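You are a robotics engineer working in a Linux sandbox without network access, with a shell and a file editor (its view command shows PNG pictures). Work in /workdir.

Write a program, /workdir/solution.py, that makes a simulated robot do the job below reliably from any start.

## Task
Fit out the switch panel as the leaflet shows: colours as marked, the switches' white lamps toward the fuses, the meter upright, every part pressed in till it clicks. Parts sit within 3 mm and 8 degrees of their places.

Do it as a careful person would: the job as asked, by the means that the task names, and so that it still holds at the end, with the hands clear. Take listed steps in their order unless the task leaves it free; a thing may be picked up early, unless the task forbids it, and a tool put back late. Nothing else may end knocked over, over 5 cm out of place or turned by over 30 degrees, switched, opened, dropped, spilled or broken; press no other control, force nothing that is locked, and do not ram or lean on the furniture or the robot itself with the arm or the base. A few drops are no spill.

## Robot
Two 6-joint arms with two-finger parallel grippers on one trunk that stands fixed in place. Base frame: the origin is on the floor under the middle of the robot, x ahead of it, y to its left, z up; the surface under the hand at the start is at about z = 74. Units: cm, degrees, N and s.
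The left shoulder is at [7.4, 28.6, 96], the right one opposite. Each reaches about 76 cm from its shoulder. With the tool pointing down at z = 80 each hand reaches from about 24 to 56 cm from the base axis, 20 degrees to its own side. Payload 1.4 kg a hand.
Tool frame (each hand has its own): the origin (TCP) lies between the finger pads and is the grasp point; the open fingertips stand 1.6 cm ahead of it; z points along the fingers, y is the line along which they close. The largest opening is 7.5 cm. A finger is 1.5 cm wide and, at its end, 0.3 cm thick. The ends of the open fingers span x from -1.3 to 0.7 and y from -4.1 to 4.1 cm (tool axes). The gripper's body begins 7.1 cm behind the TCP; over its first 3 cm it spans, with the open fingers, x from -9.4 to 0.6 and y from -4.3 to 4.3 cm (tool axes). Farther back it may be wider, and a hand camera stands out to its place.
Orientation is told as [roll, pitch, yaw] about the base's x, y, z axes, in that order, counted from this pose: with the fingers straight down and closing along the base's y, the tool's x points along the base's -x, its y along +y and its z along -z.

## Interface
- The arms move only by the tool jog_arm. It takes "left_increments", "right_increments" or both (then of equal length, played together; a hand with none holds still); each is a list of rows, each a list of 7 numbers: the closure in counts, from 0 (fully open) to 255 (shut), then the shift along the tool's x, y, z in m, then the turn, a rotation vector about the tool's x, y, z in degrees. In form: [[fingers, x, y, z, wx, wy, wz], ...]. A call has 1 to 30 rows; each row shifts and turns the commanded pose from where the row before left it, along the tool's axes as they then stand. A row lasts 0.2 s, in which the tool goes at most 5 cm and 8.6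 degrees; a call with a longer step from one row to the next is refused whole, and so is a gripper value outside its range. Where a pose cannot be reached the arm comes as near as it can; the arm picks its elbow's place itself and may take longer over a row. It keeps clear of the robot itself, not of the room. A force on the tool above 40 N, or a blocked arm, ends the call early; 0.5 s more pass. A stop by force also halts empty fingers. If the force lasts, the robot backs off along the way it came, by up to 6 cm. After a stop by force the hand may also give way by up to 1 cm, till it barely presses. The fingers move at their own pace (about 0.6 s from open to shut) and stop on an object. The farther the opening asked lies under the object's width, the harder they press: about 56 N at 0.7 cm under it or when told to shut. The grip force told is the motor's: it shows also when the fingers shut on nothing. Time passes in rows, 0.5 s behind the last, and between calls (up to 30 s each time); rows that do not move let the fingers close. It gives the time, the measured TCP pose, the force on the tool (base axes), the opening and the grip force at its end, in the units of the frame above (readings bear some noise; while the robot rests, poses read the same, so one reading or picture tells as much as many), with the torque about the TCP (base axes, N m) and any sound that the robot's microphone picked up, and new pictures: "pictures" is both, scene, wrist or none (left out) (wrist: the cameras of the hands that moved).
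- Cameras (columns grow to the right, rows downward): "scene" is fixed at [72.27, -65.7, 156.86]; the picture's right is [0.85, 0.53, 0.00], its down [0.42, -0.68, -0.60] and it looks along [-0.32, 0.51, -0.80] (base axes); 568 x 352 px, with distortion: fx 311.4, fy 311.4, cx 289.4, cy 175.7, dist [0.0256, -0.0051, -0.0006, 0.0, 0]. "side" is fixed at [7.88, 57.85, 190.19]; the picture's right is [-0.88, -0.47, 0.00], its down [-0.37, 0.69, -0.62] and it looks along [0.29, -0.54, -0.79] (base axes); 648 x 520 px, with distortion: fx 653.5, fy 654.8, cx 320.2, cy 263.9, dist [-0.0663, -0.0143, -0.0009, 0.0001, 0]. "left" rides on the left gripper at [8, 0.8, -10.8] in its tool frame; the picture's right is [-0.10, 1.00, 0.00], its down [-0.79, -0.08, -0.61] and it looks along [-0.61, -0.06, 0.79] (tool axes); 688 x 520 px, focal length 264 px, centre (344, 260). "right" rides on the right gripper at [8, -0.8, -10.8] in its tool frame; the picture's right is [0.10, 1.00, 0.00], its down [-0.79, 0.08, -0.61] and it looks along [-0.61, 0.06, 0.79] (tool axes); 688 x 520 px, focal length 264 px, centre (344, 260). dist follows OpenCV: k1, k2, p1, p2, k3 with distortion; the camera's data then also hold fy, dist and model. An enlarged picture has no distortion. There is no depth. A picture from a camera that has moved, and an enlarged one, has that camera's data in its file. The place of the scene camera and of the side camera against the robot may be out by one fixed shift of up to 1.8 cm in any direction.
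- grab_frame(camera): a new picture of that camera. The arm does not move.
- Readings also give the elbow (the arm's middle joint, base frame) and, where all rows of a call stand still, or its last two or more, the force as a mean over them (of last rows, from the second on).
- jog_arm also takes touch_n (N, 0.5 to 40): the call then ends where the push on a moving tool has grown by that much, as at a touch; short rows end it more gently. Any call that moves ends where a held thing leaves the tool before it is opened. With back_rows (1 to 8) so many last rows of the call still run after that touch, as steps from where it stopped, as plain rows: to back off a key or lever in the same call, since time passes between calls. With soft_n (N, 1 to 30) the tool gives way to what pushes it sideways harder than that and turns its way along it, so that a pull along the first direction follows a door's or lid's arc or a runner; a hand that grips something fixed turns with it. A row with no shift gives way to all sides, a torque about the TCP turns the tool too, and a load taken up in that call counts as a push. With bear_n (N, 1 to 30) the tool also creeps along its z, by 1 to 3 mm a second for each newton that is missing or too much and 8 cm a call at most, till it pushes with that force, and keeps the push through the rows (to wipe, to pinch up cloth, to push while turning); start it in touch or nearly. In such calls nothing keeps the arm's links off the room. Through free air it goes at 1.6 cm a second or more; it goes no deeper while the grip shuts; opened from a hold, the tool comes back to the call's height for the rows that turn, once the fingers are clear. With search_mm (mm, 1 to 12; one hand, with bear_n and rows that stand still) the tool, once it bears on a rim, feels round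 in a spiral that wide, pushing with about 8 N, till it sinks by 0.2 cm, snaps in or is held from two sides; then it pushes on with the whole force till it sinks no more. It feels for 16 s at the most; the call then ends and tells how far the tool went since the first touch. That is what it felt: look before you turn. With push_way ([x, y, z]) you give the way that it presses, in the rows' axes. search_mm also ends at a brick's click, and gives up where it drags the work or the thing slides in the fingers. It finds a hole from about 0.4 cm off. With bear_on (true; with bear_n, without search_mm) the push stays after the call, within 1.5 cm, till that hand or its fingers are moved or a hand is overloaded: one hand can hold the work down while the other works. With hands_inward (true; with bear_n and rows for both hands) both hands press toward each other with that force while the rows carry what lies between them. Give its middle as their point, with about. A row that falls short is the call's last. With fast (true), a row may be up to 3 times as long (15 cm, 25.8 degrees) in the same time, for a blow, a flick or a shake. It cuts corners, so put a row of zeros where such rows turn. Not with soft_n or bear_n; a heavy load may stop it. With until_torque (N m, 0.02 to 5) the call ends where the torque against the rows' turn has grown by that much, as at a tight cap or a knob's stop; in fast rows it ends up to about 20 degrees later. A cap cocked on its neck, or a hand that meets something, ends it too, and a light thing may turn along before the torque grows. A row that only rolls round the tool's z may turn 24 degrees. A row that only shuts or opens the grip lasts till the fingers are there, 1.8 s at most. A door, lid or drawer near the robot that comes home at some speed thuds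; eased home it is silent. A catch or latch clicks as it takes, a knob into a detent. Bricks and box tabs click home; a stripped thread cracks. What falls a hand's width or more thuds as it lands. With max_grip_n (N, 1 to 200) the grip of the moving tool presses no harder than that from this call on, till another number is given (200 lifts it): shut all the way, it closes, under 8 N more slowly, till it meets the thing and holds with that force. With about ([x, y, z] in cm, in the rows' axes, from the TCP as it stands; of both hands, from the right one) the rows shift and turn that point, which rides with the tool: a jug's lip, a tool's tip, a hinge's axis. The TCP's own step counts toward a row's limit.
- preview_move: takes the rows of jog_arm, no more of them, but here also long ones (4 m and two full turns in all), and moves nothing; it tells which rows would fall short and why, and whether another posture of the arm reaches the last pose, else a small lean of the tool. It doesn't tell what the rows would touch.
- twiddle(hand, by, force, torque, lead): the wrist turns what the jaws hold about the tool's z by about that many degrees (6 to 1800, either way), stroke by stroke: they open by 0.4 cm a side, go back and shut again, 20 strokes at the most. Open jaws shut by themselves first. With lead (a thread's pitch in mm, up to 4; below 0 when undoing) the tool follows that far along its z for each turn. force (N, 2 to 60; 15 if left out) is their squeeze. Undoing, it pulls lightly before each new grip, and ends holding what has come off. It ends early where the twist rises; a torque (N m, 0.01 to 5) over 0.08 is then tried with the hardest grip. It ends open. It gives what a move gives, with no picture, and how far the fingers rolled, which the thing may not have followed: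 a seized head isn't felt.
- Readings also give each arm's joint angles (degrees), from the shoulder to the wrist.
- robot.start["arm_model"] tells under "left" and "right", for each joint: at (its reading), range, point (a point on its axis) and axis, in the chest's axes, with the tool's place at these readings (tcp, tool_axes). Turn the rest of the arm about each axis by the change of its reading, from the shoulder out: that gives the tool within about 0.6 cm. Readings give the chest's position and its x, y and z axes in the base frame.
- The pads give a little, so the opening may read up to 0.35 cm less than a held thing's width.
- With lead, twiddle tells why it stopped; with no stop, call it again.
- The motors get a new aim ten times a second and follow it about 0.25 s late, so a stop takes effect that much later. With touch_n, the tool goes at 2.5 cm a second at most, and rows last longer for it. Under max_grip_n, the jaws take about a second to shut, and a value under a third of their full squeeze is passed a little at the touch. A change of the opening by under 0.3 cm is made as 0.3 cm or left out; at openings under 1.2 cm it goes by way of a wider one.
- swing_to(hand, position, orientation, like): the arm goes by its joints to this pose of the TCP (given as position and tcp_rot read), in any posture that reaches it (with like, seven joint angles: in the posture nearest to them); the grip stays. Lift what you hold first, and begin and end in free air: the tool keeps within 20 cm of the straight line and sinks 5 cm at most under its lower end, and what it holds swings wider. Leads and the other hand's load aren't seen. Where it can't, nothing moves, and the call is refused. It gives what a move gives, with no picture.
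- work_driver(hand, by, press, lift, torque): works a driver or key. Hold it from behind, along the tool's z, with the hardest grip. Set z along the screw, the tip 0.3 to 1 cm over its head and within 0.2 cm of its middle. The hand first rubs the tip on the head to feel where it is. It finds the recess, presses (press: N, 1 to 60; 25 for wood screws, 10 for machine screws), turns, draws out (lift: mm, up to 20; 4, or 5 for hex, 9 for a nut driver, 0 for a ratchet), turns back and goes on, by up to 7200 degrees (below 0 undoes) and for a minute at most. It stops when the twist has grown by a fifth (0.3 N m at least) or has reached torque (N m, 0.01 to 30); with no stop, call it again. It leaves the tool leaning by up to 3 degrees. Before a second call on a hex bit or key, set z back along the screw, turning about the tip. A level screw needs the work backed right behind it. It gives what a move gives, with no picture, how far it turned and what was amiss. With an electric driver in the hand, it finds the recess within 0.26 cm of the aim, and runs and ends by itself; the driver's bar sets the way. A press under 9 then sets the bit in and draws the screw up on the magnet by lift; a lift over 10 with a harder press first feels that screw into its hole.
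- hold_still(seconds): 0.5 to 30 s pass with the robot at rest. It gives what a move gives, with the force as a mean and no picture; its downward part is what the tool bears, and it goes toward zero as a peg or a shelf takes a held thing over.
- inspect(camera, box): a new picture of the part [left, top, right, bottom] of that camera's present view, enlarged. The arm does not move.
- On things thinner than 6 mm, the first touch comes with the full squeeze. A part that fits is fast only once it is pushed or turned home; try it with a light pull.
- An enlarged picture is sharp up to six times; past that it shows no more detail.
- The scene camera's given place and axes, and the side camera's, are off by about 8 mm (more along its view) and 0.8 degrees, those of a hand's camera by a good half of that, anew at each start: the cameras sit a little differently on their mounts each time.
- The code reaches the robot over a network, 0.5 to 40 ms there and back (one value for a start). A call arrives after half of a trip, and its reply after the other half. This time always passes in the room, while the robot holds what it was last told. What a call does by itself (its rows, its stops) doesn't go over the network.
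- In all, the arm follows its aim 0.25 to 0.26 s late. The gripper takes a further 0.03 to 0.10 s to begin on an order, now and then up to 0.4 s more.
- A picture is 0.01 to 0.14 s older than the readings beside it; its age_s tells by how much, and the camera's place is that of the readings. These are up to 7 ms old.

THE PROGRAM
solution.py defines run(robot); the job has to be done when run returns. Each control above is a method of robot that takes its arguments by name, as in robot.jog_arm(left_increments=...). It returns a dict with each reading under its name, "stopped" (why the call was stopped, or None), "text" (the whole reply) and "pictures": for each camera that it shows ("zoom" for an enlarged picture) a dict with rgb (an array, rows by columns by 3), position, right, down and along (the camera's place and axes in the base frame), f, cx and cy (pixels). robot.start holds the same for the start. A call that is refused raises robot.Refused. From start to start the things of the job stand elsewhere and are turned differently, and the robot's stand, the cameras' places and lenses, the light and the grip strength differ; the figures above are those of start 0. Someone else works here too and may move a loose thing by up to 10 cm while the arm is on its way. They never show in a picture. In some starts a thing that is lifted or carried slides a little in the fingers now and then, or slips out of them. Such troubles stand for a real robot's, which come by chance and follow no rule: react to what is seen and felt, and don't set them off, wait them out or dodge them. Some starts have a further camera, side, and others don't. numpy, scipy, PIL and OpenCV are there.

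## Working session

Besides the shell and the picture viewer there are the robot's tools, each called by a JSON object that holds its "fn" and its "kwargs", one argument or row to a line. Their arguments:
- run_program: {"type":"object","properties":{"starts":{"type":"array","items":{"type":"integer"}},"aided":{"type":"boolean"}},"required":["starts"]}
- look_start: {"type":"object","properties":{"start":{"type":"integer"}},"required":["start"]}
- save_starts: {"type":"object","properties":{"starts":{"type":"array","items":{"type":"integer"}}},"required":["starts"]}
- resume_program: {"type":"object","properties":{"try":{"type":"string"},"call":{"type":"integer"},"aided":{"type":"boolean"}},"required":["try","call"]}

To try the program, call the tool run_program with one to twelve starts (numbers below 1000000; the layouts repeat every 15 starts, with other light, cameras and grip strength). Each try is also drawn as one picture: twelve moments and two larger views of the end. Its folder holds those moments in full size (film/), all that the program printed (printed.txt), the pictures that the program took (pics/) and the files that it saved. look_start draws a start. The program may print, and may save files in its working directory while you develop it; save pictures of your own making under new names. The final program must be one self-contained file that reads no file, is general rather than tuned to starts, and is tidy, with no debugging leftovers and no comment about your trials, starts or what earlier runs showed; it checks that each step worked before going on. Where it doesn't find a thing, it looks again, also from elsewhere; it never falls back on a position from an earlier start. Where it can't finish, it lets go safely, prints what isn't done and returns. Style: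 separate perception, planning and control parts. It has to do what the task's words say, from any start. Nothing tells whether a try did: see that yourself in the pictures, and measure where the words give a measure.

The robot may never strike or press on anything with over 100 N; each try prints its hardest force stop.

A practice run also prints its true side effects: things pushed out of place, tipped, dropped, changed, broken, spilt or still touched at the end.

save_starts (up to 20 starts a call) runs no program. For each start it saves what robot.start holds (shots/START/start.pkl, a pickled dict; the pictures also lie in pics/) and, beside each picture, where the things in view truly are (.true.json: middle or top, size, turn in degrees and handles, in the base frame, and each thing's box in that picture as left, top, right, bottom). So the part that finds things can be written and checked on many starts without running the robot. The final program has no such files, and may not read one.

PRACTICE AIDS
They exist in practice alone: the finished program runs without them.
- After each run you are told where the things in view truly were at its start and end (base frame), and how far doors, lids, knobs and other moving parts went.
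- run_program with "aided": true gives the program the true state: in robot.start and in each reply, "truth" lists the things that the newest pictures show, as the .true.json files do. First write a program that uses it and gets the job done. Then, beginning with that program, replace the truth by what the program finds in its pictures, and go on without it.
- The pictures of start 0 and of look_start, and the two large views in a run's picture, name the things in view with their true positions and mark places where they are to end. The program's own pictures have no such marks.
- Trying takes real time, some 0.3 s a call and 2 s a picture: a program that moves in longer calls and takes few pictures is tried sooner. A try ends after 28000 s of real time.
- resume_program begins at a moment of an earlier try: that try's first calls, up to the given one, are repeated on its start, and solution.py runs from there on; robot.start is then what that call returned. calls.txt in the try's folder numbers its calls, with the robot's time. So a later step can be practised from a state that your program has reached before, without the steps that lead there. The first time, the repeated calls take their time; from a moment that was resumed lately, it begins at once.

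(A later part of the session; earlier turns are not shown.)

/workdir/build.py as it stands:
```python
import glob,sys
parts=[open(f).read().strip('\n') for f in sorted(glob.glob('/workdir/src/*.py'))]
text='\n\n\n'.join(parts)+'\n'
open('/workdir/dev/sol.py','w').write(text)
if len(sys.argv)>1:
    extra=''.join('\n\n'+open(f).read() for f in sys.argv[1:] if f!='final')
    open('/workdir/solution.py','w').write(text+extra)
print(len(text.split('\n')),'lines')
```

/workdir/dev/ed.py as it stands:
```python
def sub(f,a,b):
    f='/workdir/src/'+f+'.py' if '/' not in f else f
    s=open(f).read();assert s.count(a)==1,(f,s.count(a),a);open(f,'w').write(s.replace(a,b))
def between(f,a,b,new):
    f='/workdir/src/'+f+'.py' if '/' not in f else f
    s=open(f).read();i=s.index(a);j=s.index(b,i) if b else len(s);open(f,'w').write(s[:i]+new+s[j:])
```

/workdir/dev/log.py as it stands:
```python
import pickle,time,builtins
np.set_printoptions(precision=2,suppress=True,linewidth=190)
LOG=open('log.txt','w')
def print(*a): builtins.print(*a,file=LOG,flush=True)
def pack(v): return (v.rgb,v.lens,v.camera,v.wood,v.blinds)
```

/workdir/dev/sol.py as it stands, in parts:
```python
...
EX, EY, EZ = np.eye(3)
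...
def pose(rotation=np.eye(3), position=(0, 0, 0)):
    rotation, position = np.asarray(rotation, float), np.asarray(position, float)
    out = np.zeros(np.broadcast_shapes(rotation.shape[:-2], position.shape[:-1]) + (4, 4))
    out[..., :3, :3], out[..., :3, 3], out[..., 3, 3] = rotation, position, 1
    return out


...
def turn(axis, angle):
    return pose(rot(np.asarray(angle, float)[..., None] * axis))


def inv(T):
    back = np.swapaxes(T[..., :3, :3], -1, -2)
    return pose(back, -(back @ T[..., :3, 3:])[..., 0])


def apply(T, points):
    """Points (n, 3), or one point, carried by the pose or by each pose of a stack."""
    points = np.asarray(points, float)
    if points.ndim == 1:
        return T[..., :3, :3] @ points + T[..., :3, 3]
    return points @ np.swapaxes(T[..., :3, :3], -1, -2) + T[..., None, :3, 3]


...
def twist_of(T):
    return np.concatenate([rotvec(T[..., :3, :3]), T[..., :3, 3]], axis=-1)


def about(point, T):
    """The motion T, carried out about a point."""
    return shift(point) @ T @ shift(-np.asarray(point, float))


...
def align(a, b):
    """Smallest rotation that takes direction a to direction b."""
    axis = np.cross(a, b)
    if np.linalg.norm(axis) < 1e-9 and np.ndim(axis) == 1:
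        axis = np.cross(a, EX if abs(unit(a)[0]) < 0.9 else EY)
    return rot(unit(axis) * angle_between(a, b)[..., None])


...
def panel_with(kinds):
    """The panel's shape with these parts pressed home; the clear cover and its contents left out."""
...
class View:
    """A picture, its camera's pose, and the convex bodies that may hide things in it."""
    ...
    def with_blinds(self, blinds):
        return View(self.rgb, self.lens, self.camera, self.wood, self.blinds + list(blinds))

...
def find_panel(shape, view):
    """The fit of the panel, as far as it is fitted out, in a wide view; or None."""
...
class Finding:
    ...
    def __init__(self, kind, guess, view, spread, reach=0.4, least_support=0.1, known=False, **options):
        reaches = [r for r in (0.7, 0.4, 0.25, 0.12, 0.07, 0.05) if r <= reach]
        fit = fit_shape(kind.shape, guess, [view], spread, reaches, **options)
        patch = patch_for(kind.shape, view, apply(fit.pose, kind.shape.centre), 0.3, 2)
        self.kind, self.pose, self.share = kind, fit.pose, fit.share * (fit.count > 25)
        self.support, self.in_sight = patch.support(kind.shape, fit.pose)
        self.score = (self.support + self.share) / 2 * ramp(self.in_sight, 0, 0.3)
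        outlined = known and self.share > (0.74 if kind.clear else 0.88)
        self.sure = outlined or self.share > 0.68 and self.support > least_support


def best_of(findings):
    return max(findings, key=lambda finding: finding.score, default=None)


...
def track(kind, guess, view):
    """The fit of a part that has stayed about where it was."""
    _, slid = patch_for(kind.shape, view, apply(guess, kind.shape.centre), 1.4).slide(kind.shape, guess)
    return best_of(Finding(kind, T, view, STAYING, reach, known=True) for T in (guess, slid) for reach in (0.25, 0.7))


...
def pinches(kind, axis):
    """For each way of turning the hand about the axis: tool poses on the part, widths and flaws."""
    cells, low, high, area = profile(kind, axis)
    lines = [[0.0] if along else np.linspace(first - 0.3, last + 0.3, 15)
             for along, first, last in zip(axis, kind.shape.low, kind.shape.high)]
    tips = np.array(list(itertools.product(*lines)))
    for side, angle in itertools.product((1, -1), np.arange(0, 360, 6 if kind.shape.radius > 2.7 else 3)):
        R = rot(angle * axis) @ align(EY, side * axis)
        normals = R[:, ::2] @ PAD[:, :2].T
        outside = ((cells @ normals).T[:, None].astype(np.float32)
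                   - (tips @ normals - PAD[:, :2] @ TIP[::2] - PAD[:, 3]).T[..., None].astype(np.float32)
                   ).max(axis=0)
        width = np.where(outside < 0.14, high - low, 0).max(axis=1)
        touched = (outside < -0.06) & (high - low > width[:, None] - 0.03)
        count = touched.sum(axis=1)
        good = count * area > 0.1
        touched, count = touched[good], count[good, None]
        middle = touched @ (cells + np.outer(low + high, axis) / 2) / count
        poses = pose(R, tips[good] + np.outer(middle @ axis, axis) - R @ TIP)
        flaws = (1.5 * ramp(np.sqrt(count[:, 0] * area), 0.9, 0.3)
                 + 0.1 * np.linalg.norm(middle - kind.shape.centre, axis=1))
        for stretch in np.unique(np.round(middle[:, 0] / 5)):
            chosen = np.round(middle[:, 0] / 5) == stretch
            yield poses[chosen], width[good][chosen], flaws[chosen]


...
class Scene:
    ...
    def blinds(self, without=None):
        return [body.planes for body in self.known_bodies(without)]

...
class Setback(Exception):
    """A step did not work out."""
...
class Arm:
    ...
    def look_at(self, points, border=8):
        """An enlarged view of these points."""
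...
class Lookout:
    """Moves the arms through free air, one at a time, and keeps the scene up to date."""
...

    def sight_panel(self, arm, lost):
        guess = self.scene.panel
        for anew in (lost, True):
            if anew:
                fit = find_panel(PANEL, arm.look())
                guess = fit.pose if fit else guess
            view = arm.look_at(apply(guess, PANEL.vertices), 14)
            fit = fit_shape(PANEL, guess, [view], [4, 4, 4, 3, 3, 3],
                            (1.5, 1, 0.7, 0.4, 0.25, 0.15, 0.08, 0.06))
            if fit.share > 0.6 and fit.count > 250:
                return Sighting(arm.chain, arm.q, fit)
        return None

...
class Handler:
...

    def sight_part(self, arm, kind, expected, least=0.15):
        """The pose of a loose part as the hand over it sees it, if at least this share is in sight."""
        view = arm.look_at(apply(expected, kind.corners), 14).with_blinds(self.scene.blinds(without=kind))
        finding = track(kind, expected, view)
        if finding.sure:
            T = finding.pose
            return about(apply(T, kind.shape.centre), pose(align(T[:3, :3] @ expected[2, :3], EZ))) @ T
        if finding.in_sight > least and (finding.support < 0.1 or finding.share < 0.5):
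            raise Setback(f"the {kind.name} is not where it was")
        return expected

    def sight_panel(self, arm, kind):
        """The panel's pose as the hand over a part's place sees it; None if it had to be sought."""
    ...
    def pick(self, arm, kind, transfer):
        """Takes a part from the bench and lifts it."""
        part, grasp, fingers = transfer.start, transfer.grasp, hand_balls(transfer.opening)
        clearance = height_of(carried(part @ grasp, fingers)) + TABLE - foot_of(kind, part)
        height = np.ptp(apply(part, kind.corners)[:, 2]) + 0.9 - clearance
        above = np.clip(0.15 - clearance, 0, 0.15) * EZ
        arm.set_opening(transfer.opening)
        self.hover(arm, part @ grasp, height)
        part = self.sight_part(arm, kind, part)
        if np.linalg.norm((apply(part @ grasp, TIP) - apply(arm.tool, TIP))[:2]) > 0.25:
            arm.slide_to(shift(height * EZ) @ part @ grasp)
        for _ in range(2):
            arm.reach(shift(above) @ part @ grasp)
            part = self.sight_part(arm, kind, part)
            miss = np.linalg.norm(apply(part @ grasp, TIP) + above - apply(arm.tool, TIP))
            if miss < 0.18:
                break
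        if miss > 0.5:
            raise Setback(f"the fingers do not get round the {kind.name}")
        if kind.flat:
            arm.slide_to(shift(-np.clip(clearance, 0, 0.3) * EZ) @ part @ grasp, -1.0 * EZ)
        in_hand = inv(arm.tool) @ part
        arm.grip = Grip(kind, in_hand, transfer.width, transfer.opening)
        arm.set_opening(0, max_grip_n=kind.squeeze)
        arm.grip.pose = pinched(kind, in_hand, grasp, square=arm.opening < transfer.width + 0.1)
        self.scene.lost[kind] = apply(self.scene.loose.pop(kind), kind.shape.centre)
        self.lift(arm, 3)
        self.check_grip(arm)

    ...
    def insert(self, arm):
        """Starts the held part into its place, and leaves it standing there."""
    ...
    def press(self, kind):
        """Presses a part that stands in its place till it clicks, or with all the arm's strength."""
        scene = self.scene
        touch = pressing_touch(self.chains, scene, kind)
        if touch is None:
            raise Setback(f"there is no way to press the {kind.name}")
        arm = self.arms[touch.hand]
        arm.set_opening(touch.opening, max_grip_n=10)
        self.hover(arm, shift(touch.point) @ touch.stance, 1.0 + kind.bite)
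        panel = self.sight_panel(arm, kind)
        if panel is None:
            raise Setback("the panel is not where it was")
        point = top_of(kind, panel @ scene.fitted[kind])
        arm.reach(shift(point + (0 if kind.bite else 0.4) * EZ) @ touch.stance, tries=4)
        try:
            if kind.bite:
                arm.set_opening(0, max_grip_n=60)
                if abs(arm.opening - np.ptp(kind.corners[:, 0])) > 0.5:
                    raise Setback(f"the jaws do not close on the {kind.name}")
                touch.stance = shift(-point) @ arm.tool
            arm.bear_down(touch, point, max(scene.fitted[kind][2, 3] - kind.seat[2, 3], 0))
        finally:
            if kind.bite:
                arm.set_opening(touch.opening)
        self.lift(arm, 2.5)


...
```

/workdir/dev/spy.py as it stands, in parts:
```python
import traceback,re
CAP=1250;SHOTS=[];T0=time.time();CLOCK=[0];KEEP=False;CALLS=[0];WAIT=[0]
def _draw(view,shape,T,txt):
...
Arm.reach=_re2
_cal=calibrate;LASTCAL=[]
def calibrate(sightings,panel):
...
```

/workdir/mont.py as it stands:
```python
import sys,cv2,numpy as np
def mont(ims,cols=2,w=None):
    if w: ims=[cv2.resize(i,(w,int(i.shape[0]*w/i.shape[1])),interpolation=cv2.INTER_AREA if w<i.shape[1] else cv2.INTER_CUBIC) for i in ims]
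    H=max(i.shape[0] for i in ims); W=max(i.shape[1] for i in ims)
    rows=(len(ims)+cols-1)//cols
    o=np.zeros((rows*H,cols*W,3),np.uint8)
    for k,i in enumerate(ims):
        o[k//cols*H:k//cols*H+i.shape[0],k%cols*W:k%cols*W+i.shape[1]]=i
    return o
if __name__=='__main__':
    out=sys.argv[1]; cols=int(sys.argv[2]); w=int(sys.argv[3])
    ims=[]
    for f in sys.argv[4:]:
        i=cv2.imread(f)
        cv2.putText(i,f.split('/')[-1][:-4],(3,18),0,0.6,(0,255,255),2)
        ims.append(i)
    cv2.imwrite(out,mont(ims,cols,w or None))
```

```bash
cd /workdir && for f in runs/027_start*/log.txt; do s=$(echo $f | sed 's/.*start\([0-9]*\).*/\1/'); grep -B3 "^Setback" $f | awk -v s=$s 'BEGIN{RS="--\n"} !/panel is not where|cover|master key/ {printf "%s:\n%s", s, $0}' ; done | cut -c1-150 | head -150
```

```text
16:
   f83 panel [-0.06 -0.04  0.01  0.02 -0.01 -0.06]
   f84 plugg yellow fuse su0.53 sh1.00 in1.0 [ 1.63 13.98 -2.13 -0.08 -0.07  0.93] 
   f85 stuck yellow fuse su0.55 sh1.00 in1.0 [ 1.18 18.85 -1.65 -0.06 -0.02  0.79] 
Setback: the yellow fuse does not stand in its place
16:
   f141 track yellow switch su0.37 sh0.99 in1.0 [-0.73  0.67  0.26 -0.15  0.04  0.04] 
   f142 track yellow switch su-0.37 sh0.93 in1.0 [-0.11 -0.3   0.24  0.09 -0.01  0.03] 
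   TEXT ['stopped in row 4 (right hand): the held thing left the tool; the commanded pose is now the measured one']
Setback: stopped in row 4 (right hand): the held thing left the tool; the commanded pose is now the measured one
17:
   f113 track blue switch su0.38 sh0.97 in1.0 [-0.33  0.54  0.15 -0.    0.02 -0.14] 
   f114 track blue switch su-0.09 sh0.93 in1.0 [-0.38  0.64  0.27 -0.02 -0.08 -0.  ] 
   TEXT ['stopped in row 3 (left hand): the held thing left the tool; the commanded pose is now the measured one']
Setback: stopped in row 3 (left hand): the held thing left the tool; the commanded pose is now the measured one
18:
[419s c139 r734 p114] carry orange fuse turn c3.7 right w1.88 lean42>42 at[ 70.85 -35.73] to[ 34.95 -25.79] tip[ 0.   -0.16  0.77]
   f27 track orange fuse su0.59 sh0.94 in1.0 [ 2.18 -1.01 -0.03 -0.03  0.16 -0.07] 
   f28 track orange fuse su-0.07 sh0.37 in1.0 [ 0.35  0.22  0.15 -0.05  0.03 -0.17] UNSURE
Setback: the orange fuse is not where it was
18:
[449s c151 r769 p116] carry orange fuse turn c4.9 right w1.88 lean42>42 at[ 70.85 -35.87] to[ 34.95 -25.79] tip[ 0.   -0.16  0.77]
   f31 track orange fuse su0.60 sh0.97 in1.0 [ 2.11 -0.18 -0.13  0.09  0.2  -0.13] 
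   f32 track orange fuse su-0.19 sh0.59 in1.0 [-0.19 -0.35 -0.07  0.05  0.19  0.69] UNSURE
Setback: the orange fuse is not where it was
18:
[480s c163 r803 p119] carry orange fuse turn c6.1 right w1.88 lean42>42 at[ 70.85 -35.88] to[ 34.95 -25.79] tip[ 0.   -0.16  0.77]
   f35 track orange fuse su0.36 sh0.96 in1.0 [ 1.82 -0.2  -0.18  0.16  0.18 -0.18] 
   f36 track orange fuse su-0.06 sh0.50 in1.0 [ 0.44  0.94 -0.1  -0.07  0.05 -0.13] UNSURE
Setback: the orange fuse is not where it was
18:
[512s c175 r838 p122] carry orange fuse turn c7.3 right w1.88 lean42>42 at[ 70.86 -35.89] to[ 34.95 -25.79] tip[ 0.   -0.16  0.77]
   f39 track orange fuse su0.49 sh0.97 in1.0 [ 2.01 -0.22 -0.2   0.06  0.18 -0.11] 
   f40 track orange fuse su-0.06 sh0.39 in1.0 [ 0.44  0.13  0.19  0.05  0.02 -0.2 ] UNSURE
Setback: the orange fuse is not where it was
18:
   f78 panel [-0.03 -0.12  0.01 -0.01 -0.02 -0.04]
   reach miss [0.06 0.04 0.47]
   TEXT ['heard: snap']
Setback: the jaws do not close on the orange fuse
18:
   -> picked open4.07 vs plan [ 0.85 -0.77  0.41  0.05  0.08  0.36]
[1898s c753 r2869 p236] put_down 
   TEXT ['stopped in row 8 (right hand): the held thing left the tool; the commanded pose is now the measured one']
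Setback: stopped in row 8 (right hand): the held thing left the tool; the commanded pose is now the measured one
Setback: the yellow switch is not in the hand
19:
   f108 plugg blue fuse su0.49 sh0.95 in0.5 [-0.06 -0.54 -0.   -0.    0.    0.14] 
   f109 panel [ 0.    0.07 -0.16  0.33  0.54  0.  ]
   reach miss [ 0.08 -0.13  0.42]
Setback: the jaws do not close on the blue fuse
20:
[1453s c559 r2239 p179] carry blue switch turn c1.8 left w3.36 lean42>42 at[47.75 34.66] to[34.1  29.17] tip[0.43 0.   2.92]
   f125 track blue switch su0.14 sh0.86 in1.0 [-0.14 -0.82 -0.04  0.07  0.08 -0.11] 
   f126 track blue switch su0.07 sh0.69 in1.0 [ 0.02 -1.89  0.04  0.06 -0.02 -0.06] UNSURE
Setback: the blue switch is not where it was
21:
[1357s c540 r2072 p134] carry blue switch turn c1.8 left w3.36 lean42>42 at[36.68 25.44] to[32.  1.] tip[0.43 0.   2.92]
   f119 track blue switch su0.15 sh0.83 in1.0 [-0.4  -0.85 -0.13  0.07 -0.01 -0.13] 
   f120 track blue switch su0.01 sh0.81 in1.0 [ 0.17 -1.15 -0.09  0.    0.02 -0.09] UNSURE
Setback: the blue switch is not where it was
21:
[1612s c640 r2438 p153] carry green switch turn c1.8 right w3.36 lean48>36 at[ 44.61 -36.54] to[ 42.94 -37.1 ] tip[0.43 0.   2.92]
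   f147 track green switch su0.29 sh0.79 in1.0 [ 0.01 -2.05  0.07  0.14 -0.15 -0.13] 
   f148 track green switch su-0.01 sh0.74 in1.0 [ 0.02 -0.05  0.01 -0.03  0.03 -0.03] UNSURE
Setback: the green switch is not where it was
22:
   reach miss [ 0.1  -0.15  0.09]
   f30 track red fuse su0.00 sh0.00 in0.0 [0. 0. 0. 0. 0. 0.] UNSURE
   f31 track red fuse su0.00 sh0.00 in0.0 [0. 0. 0. 0. 0. 0.] UNSURE
Setback: the red fuse is not in the hand
23:
   f41 track blue fuse su0.63 sh0.98 in1.0 [-0.48  0.06 -0.36  0.01  0.19  0.1 ] 
[576s c225 r951 p79] carry blue fuse turn c2.1 right w1.90 lean0>0 at[ 48.29 -52.15] to[ 35.69 -30.53] tip[0.   0.16 0.95]
   f42 track blue fuse su-1.00 sh0.00 in0.3 [ 0.    0.    0.   -2.31  0.   -2.18] UNSURE
Setback: the blue fuse is not where it was
23:
   reach miss [-0.14 -0.18 -0.3 ]
   f116 track blue switch su-0.14 sh0.94 in0.9 [ 0.16  0.72  0.01 -0.02  0.04 -0.16] 
   f117 track blue switch su-0.07 sh0.83 in0.9 [ 1.32 -1.79 -0.    0.08  0.17 -0.58] UNSURE
Setback: the blue switch is not where it was
24:
[1316s c536 r2120 p144] carry blue switch turn c1.8 left w3.36 lean45>39 at[58.61 17.33] to[34.  1.] tip[0.43 0.   2.92]
   f109 track blue switch su0.14 sh0.85 in1.0 [ 1.03 -0.76 -0.15  0.03 -0.18 -0.3 ] 
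   f110 track blue switch su-0.01 sh0.81 in1.0 [ 0.27 -0.61 -0.11  0.01 -0.02 -0.02] UNSURE
Setback: the blue switch is not where it was
24:
   f165 track red switch su0.70 sh0.99 in1.0 [-0.19 -0.06  0.85 -0.15  0.01 -0.02] 
[1851s c740 r2929 p193] carry red switch turn c1.8 right w3.36 lean42>42 at[37.93 27.85] to[ 33.29 -26.78] tip[0.43 0.   2.92]
   f166 track red switch su-0.79 sh0.00 in0.4 [ 0.    0.    0.    0.53 -1.05  5.2 ] UNSURE
Setback: the red switch is not where it was
25:
   f29 plugg orange fuse su0.28 sh1.00 in0.7 [-0.48  0.45  0.81  0.01  0.08  0.37] 
   f30 panel [-0.13 -0.02  0.29 -0.1  -0.03 -0.06]
   reach miss [0.19 0.08 0.55]
Setback: the jaws do not close on the orange fuse
26:
   f108 track blue switch su0.67 sh0.96 in1.0 [-0.77  0.66 -0.06  0.16  0.08 -0.18] 
[1296s c516 r2000 p125] carry blue switch turn c1.8 right w3.36 lean42>42 at[ 35.68 -27.64] to[ 34.39 -29.11] tip[0.43 0.   2.92]
   f109 track blue switch su0.03 sh0.83 in1.0 [ 0.5  -0.69 -0.02  0.07 -0.   -0.21] UNSURE
Setback: the blue switch is not where it was
26:
   f113 track blue switch su0.21 sh0.99 in1.0 [-0.54  0.54  0.29 -0.04 -0.2  -0.17] 
   f114 track blue switch su0.11 sh0.88 in1.0 [-5.01 -0.88  0.47  0.02 -0.24 -0.49] 
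   f115 track blue switch su0.05 sh0.85 in1.0 [ 4.58  1.14  0.9  -0.05  0.13  0.51] UNSURE
Setback: the blue switch is not where it was
26:
   f141 track green switch su0.27 sh0.83 in1.0 [ 0.05 -0.73 -0.06  0.09 -0.09 -0.14] 
   f142 track green switch su0.20 sh0.61 in0.8 [-6.65  0.72 -0.29 -0.03  1.05 -0.52] UNSURE
   TEXT ['stopped in row 2 (right hand): the held thing left the tool; the commanded pose is now the measured one']
Setback: stopped in row 2 (right hand): the held thing left the tool; the commanded pose is now the measured one
27:
   f32 track red fuse su0.62 sh1.00 in1.0 [-0.65 -0.62 -0.3  -0.03  0.11  0.12] 
[602s c219 r888 p79] carry red fuse turn c2.1 right w1.88 lean0>0 at[ 46.38 -22.94] to[ 38.27 -25.21] tip[0.   0.16 0.95]
   f33 track red fuse su-1.00 sh0.00 in0.2 [ 0.    0.    0.   -1.78 -0.   -2.69] UNSURE
Setback: the red fuse is not where it was
27:
   f164 track volt meter su0.35 sh0.75 in1.0 [-0.11 -0.34  0.14 -0.44 -0.07 -0.22] 
[1935s c770 r2951 p170] carry volt meter turn c2.9 right w3.00 lean36>36 at[64.44 -1.  ] to[ 37.98 -27.11] tip[0.   0.   1.89]
   f165 track volt meter su0.02 sh0.28 in0.6 [-0.7  -0.52 -3.99 -5.13 -0.59  0.04] UNSURE
Setback: the volt meter is not where it was
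27:
   f168 track volt meter su0.31 sh0.77 in1.0 [ 0.29 -0.27 -0.04  0.28 -0.15 -0.18] 
[1963s c780 r2983 p174] carry volt meter turn c3.5 right w3.00 lean36>36 at[64.13 -0.97] to[ 37.98 -27.11] tip[0.   0.   1.89]
   f169 track volt meter su0.76 sh1.00 in1.0 [-0.01 -0.14 -0.21  0.89 -0.05 -0.19] 
Setback: a pose is out of reach
27:
[1988s c789 r3013 p179] carry volt meter turn c4.6 right w3.00 lean36>36 at[64.12 -1.21] to[ 37.98 -27.11] tip[0.   0.   1.89]
   f173 track volt meter su0.74 sh0.99 in1.0 [-0.1   0.76  0.13  0.59  0.1  -0.76] 
   TEXT ['stopped in row 8 (right hand): the force on the tool passed its limit at 40 N (the readings are from after the stop); the commanded pose is 
Setback: stopped in row 8 (right hand): the force on the tool passed its limit at 40 N (the readings are from after the stop); the commanded pose is n
27:
   f195 held_ volt meter su0.72 sh0.89 in0.9 [-0.   -0.02  0.01  0.    0.   -0.  ] 
   f196 panel [-0.18 -0.06  0.07 -0.07 -0.04 -0.15]
   TEXT ['stopped in row 6 (right hand): the force on the tool passed its limit at 40 N (the readings are from after the stop); the commanded pose is 
Setback: stopped in row 6 (right hand): the force on the tool passed its limit at 40 N (the readings are from after the stop); the commanded pose is n
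```

```bash
cd /workdir && python3 mont.py v/m.png 4 420 runs/027_start16/f141.jpg runs/027_start16/f142.jpg runs/027_start17/f114.jpg runs/027_start26/f142.jpg runs/027_start20/f126.jpg runs/027_start21/f120.jpg runs/027_start23/f117.jpg runs/027_start26/f115.jpg runs/027_start18/f027.jpg runs/027_start18/f028.jpg runs/027_start18/f078.jpg runs/027_start19/f109.jpg; grep -h -B4 -A4 "left the tool;.*'\]" runs/027_start{16,17}/log.txt | cut -c1-150;  grep -B3 -A12 "f195 held" runs/027_start27/log.txt | cut -c1-150
```

```text
   f140 track yellow switch su0.63 sh0.89 in1.0 [-0.25  0.82 -0.05 -0.15 -0.03 -0.03] 
[1649s c709 r2635 p158] carry yellow switch turn c1.8 right w3.36 lean39>45 at[49.4  16.49] to[ 37.86 -37.99] tip[-0.43  0.    2.92]
   f141 track yellow switch su0.37 sh0.99 in1.0 [-0.73  0.67  0.26 -0.15  0.04  0.04] 
   f142 track yellow switch su-0.37 sh0.93 in1.0 [-0.11 -0.3   0.24  0.09 -0.01  0.03] 
   TEXT ['stopped in row 4 (right hand): the held thing left the tool; the commanded pose is now the measured one']
Setback: stopped in row 4 (right hand): the held thing left the tool; the commanded pose is now the measured one
   f143 held_ yellow switch su-0.19 sh0.90 in0.8 [ 0.03  0.92  0.6  -0.19  0.03 -0.34] 
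[1684s c723 r2675 p159] put_down 
   f144 held_ yellow switch su-0.47 sh1.00 in0.8 [ 0.2  -2.08 -0.03  0.06  0.04 -0.24] 
--
   f112 track blue switch su0.70 sh0.96 in1.0 [ 0.82 -0.32  0.18  0.16 -0.03 -0.15] 
[1288s c511 r2074 p163] carry blue switch turn c1.8 left w3.36 lean42>42 at[39.16 28.04] to[33. -0.] tip[-0.43  0.    2.92]
   f113 track blue switch su0.38 sh0.97 in1.0 [-0.33  0.54  0.15 -0.    0.02 -0.14] 
   f114 track blue switch su-0.09 sh0.93 in1.0 [-0.38  0.64  0.27 -0.02 -0.08 -0.  ] 
   TEXT ['stopped in row 3 (left hand): the held thing left the tool; the commanded pose is now the measured one']
Setback: stopped in row 3 (left hand): the held thing left the tool; the commanded pose is now the measured one
   f115 held_ blue switch su-0.12 sh0.97 in0.8 [-0.34 -0.93  0.46  0.04  0.06 -0.4 ] 
[1316s c524 r2107 p164] put_down 
   f116 held_ blue switch su0.04 sh0.92 in0.8 [ 0.21 -1.14 -0.13  0.03  0.02 -0.14] 
   f194 panel [-0.19 -0.04 -0.04  0.14  0.02 -0.14]
   reach miss [-0.14 -0.09 -0.19]
   -> enter [1. 1.] depth0.17 rel[-0.6   0.38  0.15 -0.09 -0.36 -0.2 ] lean11
   f195 held_ volt meter su0.72 sh0.89 in0.9 [-0.   -0.02  0.01  0.    0.   -0.  ] 
   f196 panel [-0.18 -0.06  0.07 -0.07 -0.04 -0.15]
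   TEXT ['stopped in row 6 (right hand): the force on the tool passed its limit at 40 N (the readings are from after the stop); the commanded pose is 
Setback: stopped in row 6 (right hand): the force on the tool passed its limit at 40 N (the readings are from after the stop); the commanded pose is n
   f197 held_ volt meter su0.72 sh0.90 in0.9 [-0.16 -0.08  0.02  0.   -0.01  0.  ] 
[2183s c873 r3357 p198] put_down 
   f198 held_ volt meter su0.71 sh1.00 in0.9 [-0.05 -0.02 -0.04  0.   -0.01  0.  ] 
[2201s c881 r3384 p198] seek_panel 
   f199 panel [-0.08 -0.02  0.01  0.03 -0.01 -0.02]
[2207s c883 r3390 p198] STEP advance volt meter
   f200 track volt meter su0.72 sh1.00 in1.0 [ 0.06  0.28  0.63 -0.22 -0.2  -0.16] 
   f201 track volt meter su0.38 sh0.76 in1.0 [-0.06 -0.34  0.61  0.22  0.19 -0.16] 
[2212s c885 r3400 p203] carry volt meter turn c0.9 right w5.00 lean0>0 at[ 37.67 -27.34] to[ 37.98 -27.11] tip[0.   0.51 0.43]
```

View /workdir/v/m.png

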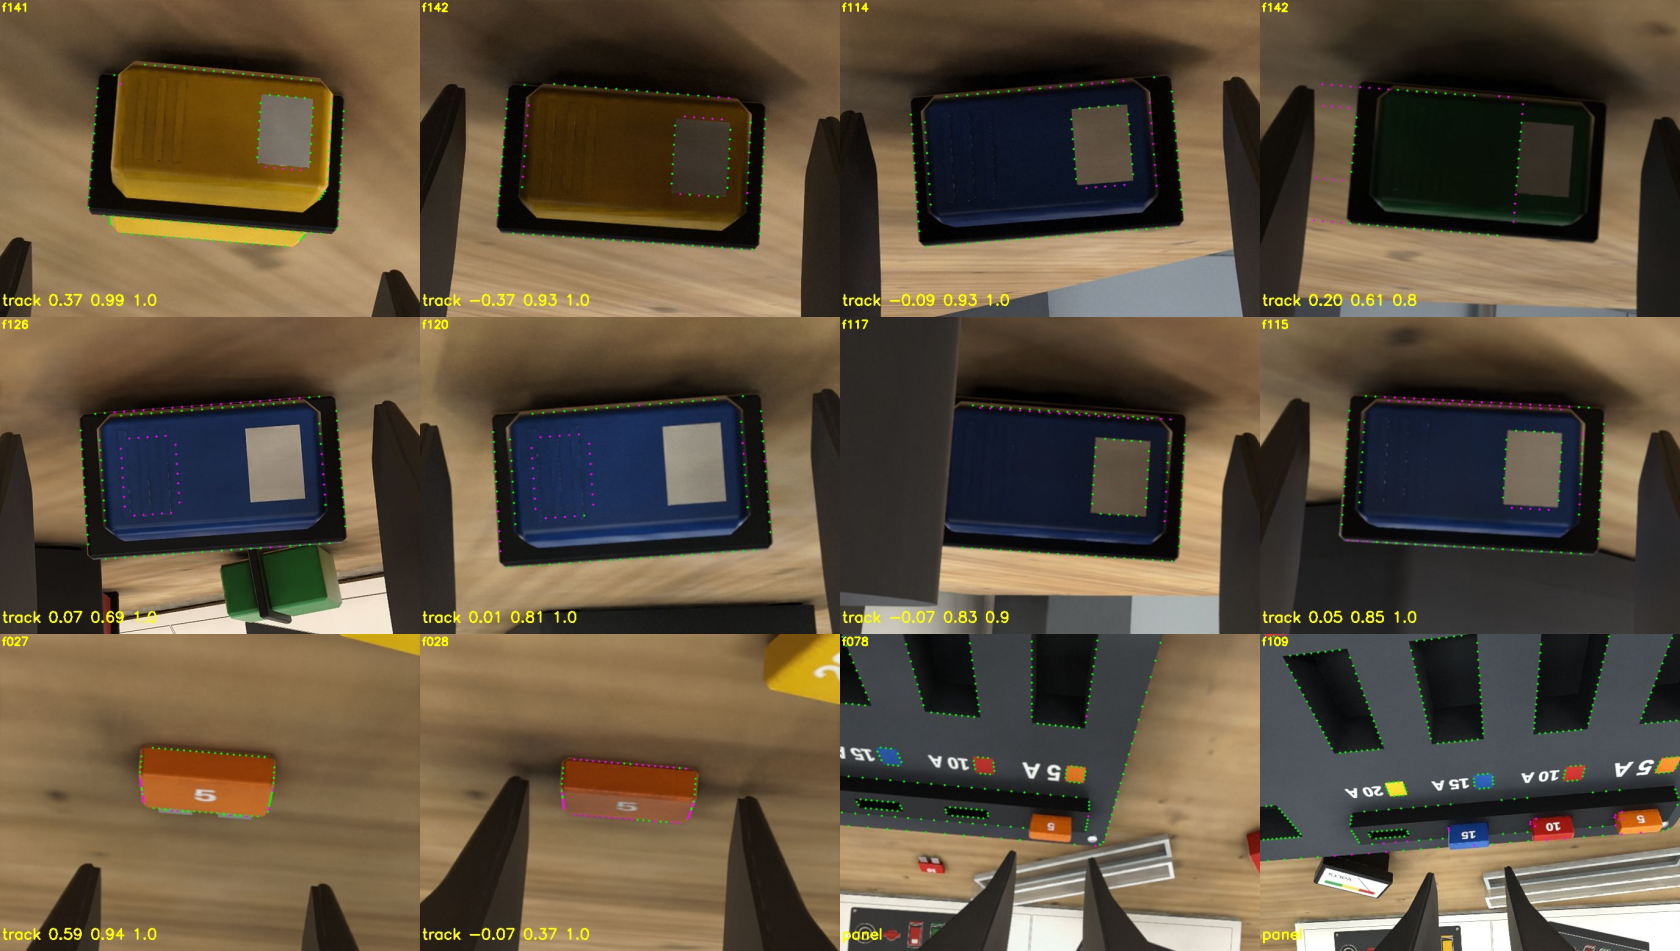

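```bash
cd /workdir && python3 - <<'EOF'
import sys;sys.path.insert(0,'dev')
from ed import *
sub('f3_recognising','(0.74 if kind.clear else 0.88)','(0.74 if kind.clear else 0.8)')
between('j_handling','    def sight_part(','    def sight_panel(','''    def sight_part(self, arm, kind, expected, again=False):
        """The pose of a loose part as the hand over it sees it. A second look need not be clear."""
        view = arm.look_at(apply(expected, kind.corners), 14).with_blinds(self.scene.blinds(without=kind))
        finding = track(kind, expected, view)
        if not finding.sure and kind.marked and expected[2, 2] < 0.9:
            reversed_finding = track(kind, expected @ turn(EZ, 180), view)
            reversed_finding.pose = reversed_finding.pose @ turn(EZ, 180)
            finding = best_of([finding, reversed_finding])
        if finding.sure:
            T = finding.pose
            return about(apply(T, kind.shape.centre), pose(align(T[:3, :3] @ expected[2, :3], EZ))) @ T
        absent = finding.support < -0.4 and finding.share < 0.4
        doubtful = finding.support < 0.1 or finding.share < 0.5
        if finding.in_sight > 0.15 and (absent if again else doubtful):
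            raise Setback(f"the {kind.name} is not where it was")
        return expected

''')
sub('j_handling','''            part = self.sight_part(arm, kind, part)
            miss =''','''            part = self.sight_part(arm, kind, part, again=True)
            miss =''')
sub('g2_grasps','outside < 0.14','outside < 0.25')
sub('j_handling','@ touch.stance, tries=4)','@ touch.stance, tolerance=0.13, tries=7)')
sub('dev/spy.py','CAP=1250','CAP=1900')
sub('dev/spy.py','''_cal=calibrate''','''_np=near_panel;_sp=Lookout.seek_panel
def _sp2(L,*a):
    global near_panel
    def both(P,v):
        r=_np(P,v)
        if r is not None and len(L.scene.fitted)>5:
            f=find_panel(panel_with(tuple(L.scene.fitted)),View(v.rgb,v.lens,v.camera,v.wood,v.blinds[:5]));print('   findpanel',f and (round(f.share,2),f.count,twist_of(inv(r)@f.pose)))
        return r
    near_panel=both
    try: return _sp(L,*a)
    finally: near_panel=_np
Lookout.seek_panel=_sp2
_cal=calibrate''')
EOF
python3 build.py dev/log.py dev/spy.py; python3 dev/names.py; grep -h "reach miss" runs/027_start*/log.txt | wc -l; cd dev; timeout 550 python3 t5.py 0 13 14 2>&1 | cut -c1-170
```

```text
2694 lines
undefined []
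unused []
unread attrs []
long lines 35
144
== 0 [ 48.5 -10. ]
0 orange fuse [ 61. -15.] turn r24>24 c3.0 | fit r33>57 c0.0 t5
0 red fuse [ 67. -45.] turn r42>42 c4.2 | fit r33>57 c0.1 t1
0 blue fuse [ 48. -32.] turn r0>0 c2.2 | fit r33>57 c0.1 t1
0 yellow fuse [ 29. -27.] turn r6>6 c2.2 | fit r33>57 c0.0 t2
0 fuse cover [66. 18.] fetch l19>19 c3.8 | turn l6>6 c0.9 | fit r12>12 c0.0 t16
0 yellow switch [40. 20.] turn l6>6 c2.7 | turn l42>42 c1.8 | fit l12>12 c0.0 t17
0 blue switch [34. -2.] turn r42>42 c1.9 | fit r12>12 c0.1 t6
0 green switch [50. 25.] turn l30>54 c2.6 | fit r6>6 c0.0 t6
0 red switch [63.  1.] turn l42>42 c3.6 | turn r42>42 c1.8 | fit r3>3 c0.0 t9
0 volt meter [ 36. -39.] fit r6>6 c0.1 t7
0 power outlet [ 47. -46.] fit r3>3 c0.0 t4
0 master key [ 54. -32.] fetch r18>18 c4.1 g0.6 | fit r38>72 c0.5 t6
== 13 [ 48.5 -15. ]
13 orange fuse [ 64. -19.] turn r33>33 c3.3 | fit l33>57 c0.0 t1
13 red fuse [ 51. -37.] turn r0>0 c2.1 | fit r33>57 c0.0 t1
13 blue fuse [ 42. -43.] fit r33>57 c0.1 t1
13 yellow fuse [ 63. -29.] turn r27>27 c3.1 | fit r33>57 c0.0 t1
13 fuse cover [64.  8.] turn l36>36 c1.5 | fit r18>18 c0.0 t5
13 yellow switch [46. 21.] turn l6>6 c2.7 | turn l48>36 c1.8 | fit r9>9 c0.0 t9
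13 blue switch [49. 10.] turn l42>42 c1.8 | fit r6>6 c0.0 t6
13 green switch [31. 12.] turn l24>60 c2.5 | fit r3>3 c0.0 t6
13 red switch [62. 15.] turn l28>28 c3.0 | turn l42>42 c1.8 | fit r3>3 c0.0 t10
13 volt meter [ 35. -32.] fit r0>0 c0.0 t2
13 power outlet [ 43. -33.] fit r3>3 c0.0 t1
13 master key [ 67. -44.] fetch r37>37 c4.5 | turn r7>7 c1.0 | fit r38>72 c0.0 t3
== 14 [48.5 -5. ]
14 orange fuse [ 37. -16.] fit l33>57 c1.3 m5 t1
14 red fuse [61. -9.] turn r27>27 c3.2 | fit r33>57 c0.0 t1
14 blue fuse [ 41. -26.] turn r0>0 c2.1 | fit r33>57 c0.0 t1
14 yellow fuse [ 67. -42.] turn r48>48 c4.0 | fit r33>57 c0.0 t1
14 fuse cover [74. 19.] turn l48>48 c2.8 | fit l24>24 c0.0 t5
14 yellow switch [51. 17.] turn l6>6 c2.7 | turn l42>42 c1.8 | fit l9>9 c0.0 t9
14 blue switch [40. 13.] turn l42>42 c1.8 | fit l12>12 c0.0 t6
14 green switch [60.  7.] turn l30>30 c3.3 | turn l51>33 c2.0 | fit r12>12 c0.0 t9
14 red switch [42. 36.] turn l6>6 c2.7 | turn l36>48 c1.8 | fit r9>9 c0.0 t9
14 volt meter [ 65. -35.] fit r36>36 c1.0 t2
14 power outlet [ 33. -24.] fit r3>3 c0.0 t1
14 master key [ 28. -35.] turn r7>7 c1.1 | fit r38>72 c0.1 t1
```

```bash
cd /workdir && wc -l src/*.py solution.py && ls runs | tail -15
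```

```text
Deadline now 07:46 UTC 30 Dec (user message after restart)
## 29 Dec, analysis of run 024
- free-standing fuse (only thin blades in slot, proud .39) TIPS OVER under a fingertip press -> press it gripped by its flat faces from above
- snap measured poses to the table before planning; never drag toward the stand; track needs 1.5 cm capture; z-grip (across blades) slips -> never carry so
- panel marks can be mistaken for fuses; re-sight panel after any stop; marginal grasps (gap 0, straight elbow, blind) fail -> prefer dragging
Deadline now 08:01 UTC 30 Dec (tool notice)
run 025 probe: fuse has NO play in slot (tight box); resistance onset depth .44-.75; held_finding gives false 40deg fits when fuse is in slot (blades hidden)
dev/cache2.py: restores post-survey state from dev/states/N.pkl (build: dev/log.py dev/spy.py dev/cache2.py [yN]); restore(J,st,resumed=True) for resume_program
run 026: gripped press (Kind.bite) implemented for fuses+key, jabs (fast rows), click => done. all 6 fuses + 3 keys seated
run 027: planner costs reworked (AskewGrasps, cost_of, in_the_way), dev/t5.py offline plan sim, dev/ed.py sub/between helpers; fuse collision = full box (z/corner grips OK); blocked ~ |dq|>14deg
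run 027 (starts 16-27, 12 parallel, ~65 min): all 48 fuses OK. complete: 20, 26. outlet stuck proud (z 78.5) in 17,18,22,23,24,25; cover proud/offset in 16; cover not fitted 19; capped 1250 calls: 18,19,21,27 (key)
   108 src/a_geometry.py
   128 src/b_kinematics.py
   111 src/c_models.py
   194 src/d_catalogue.py
   283 src/e_vision.py
    88 src/f1_calibration.py
   101 src/f2_finding.py
   158 src/f3_recognising.py
   150 src/g1_routes.py
   123 src/g2_grasps.py
   291 src/g3_transfers.py
   146 src/g4_touches.py
   192 src/h_control.py
   263 src/i_looking.py
   209 src/j_handling.py
   120 src/k_job.py
  2807 solution.py
  5472 total
026_start0
026_start4
026_start5
027_start16
027_start17
027_start18
027_start19
027_start20
027_start21
027_start22
027_start23
027_start24
027_start25
027_start26
027_start27
```

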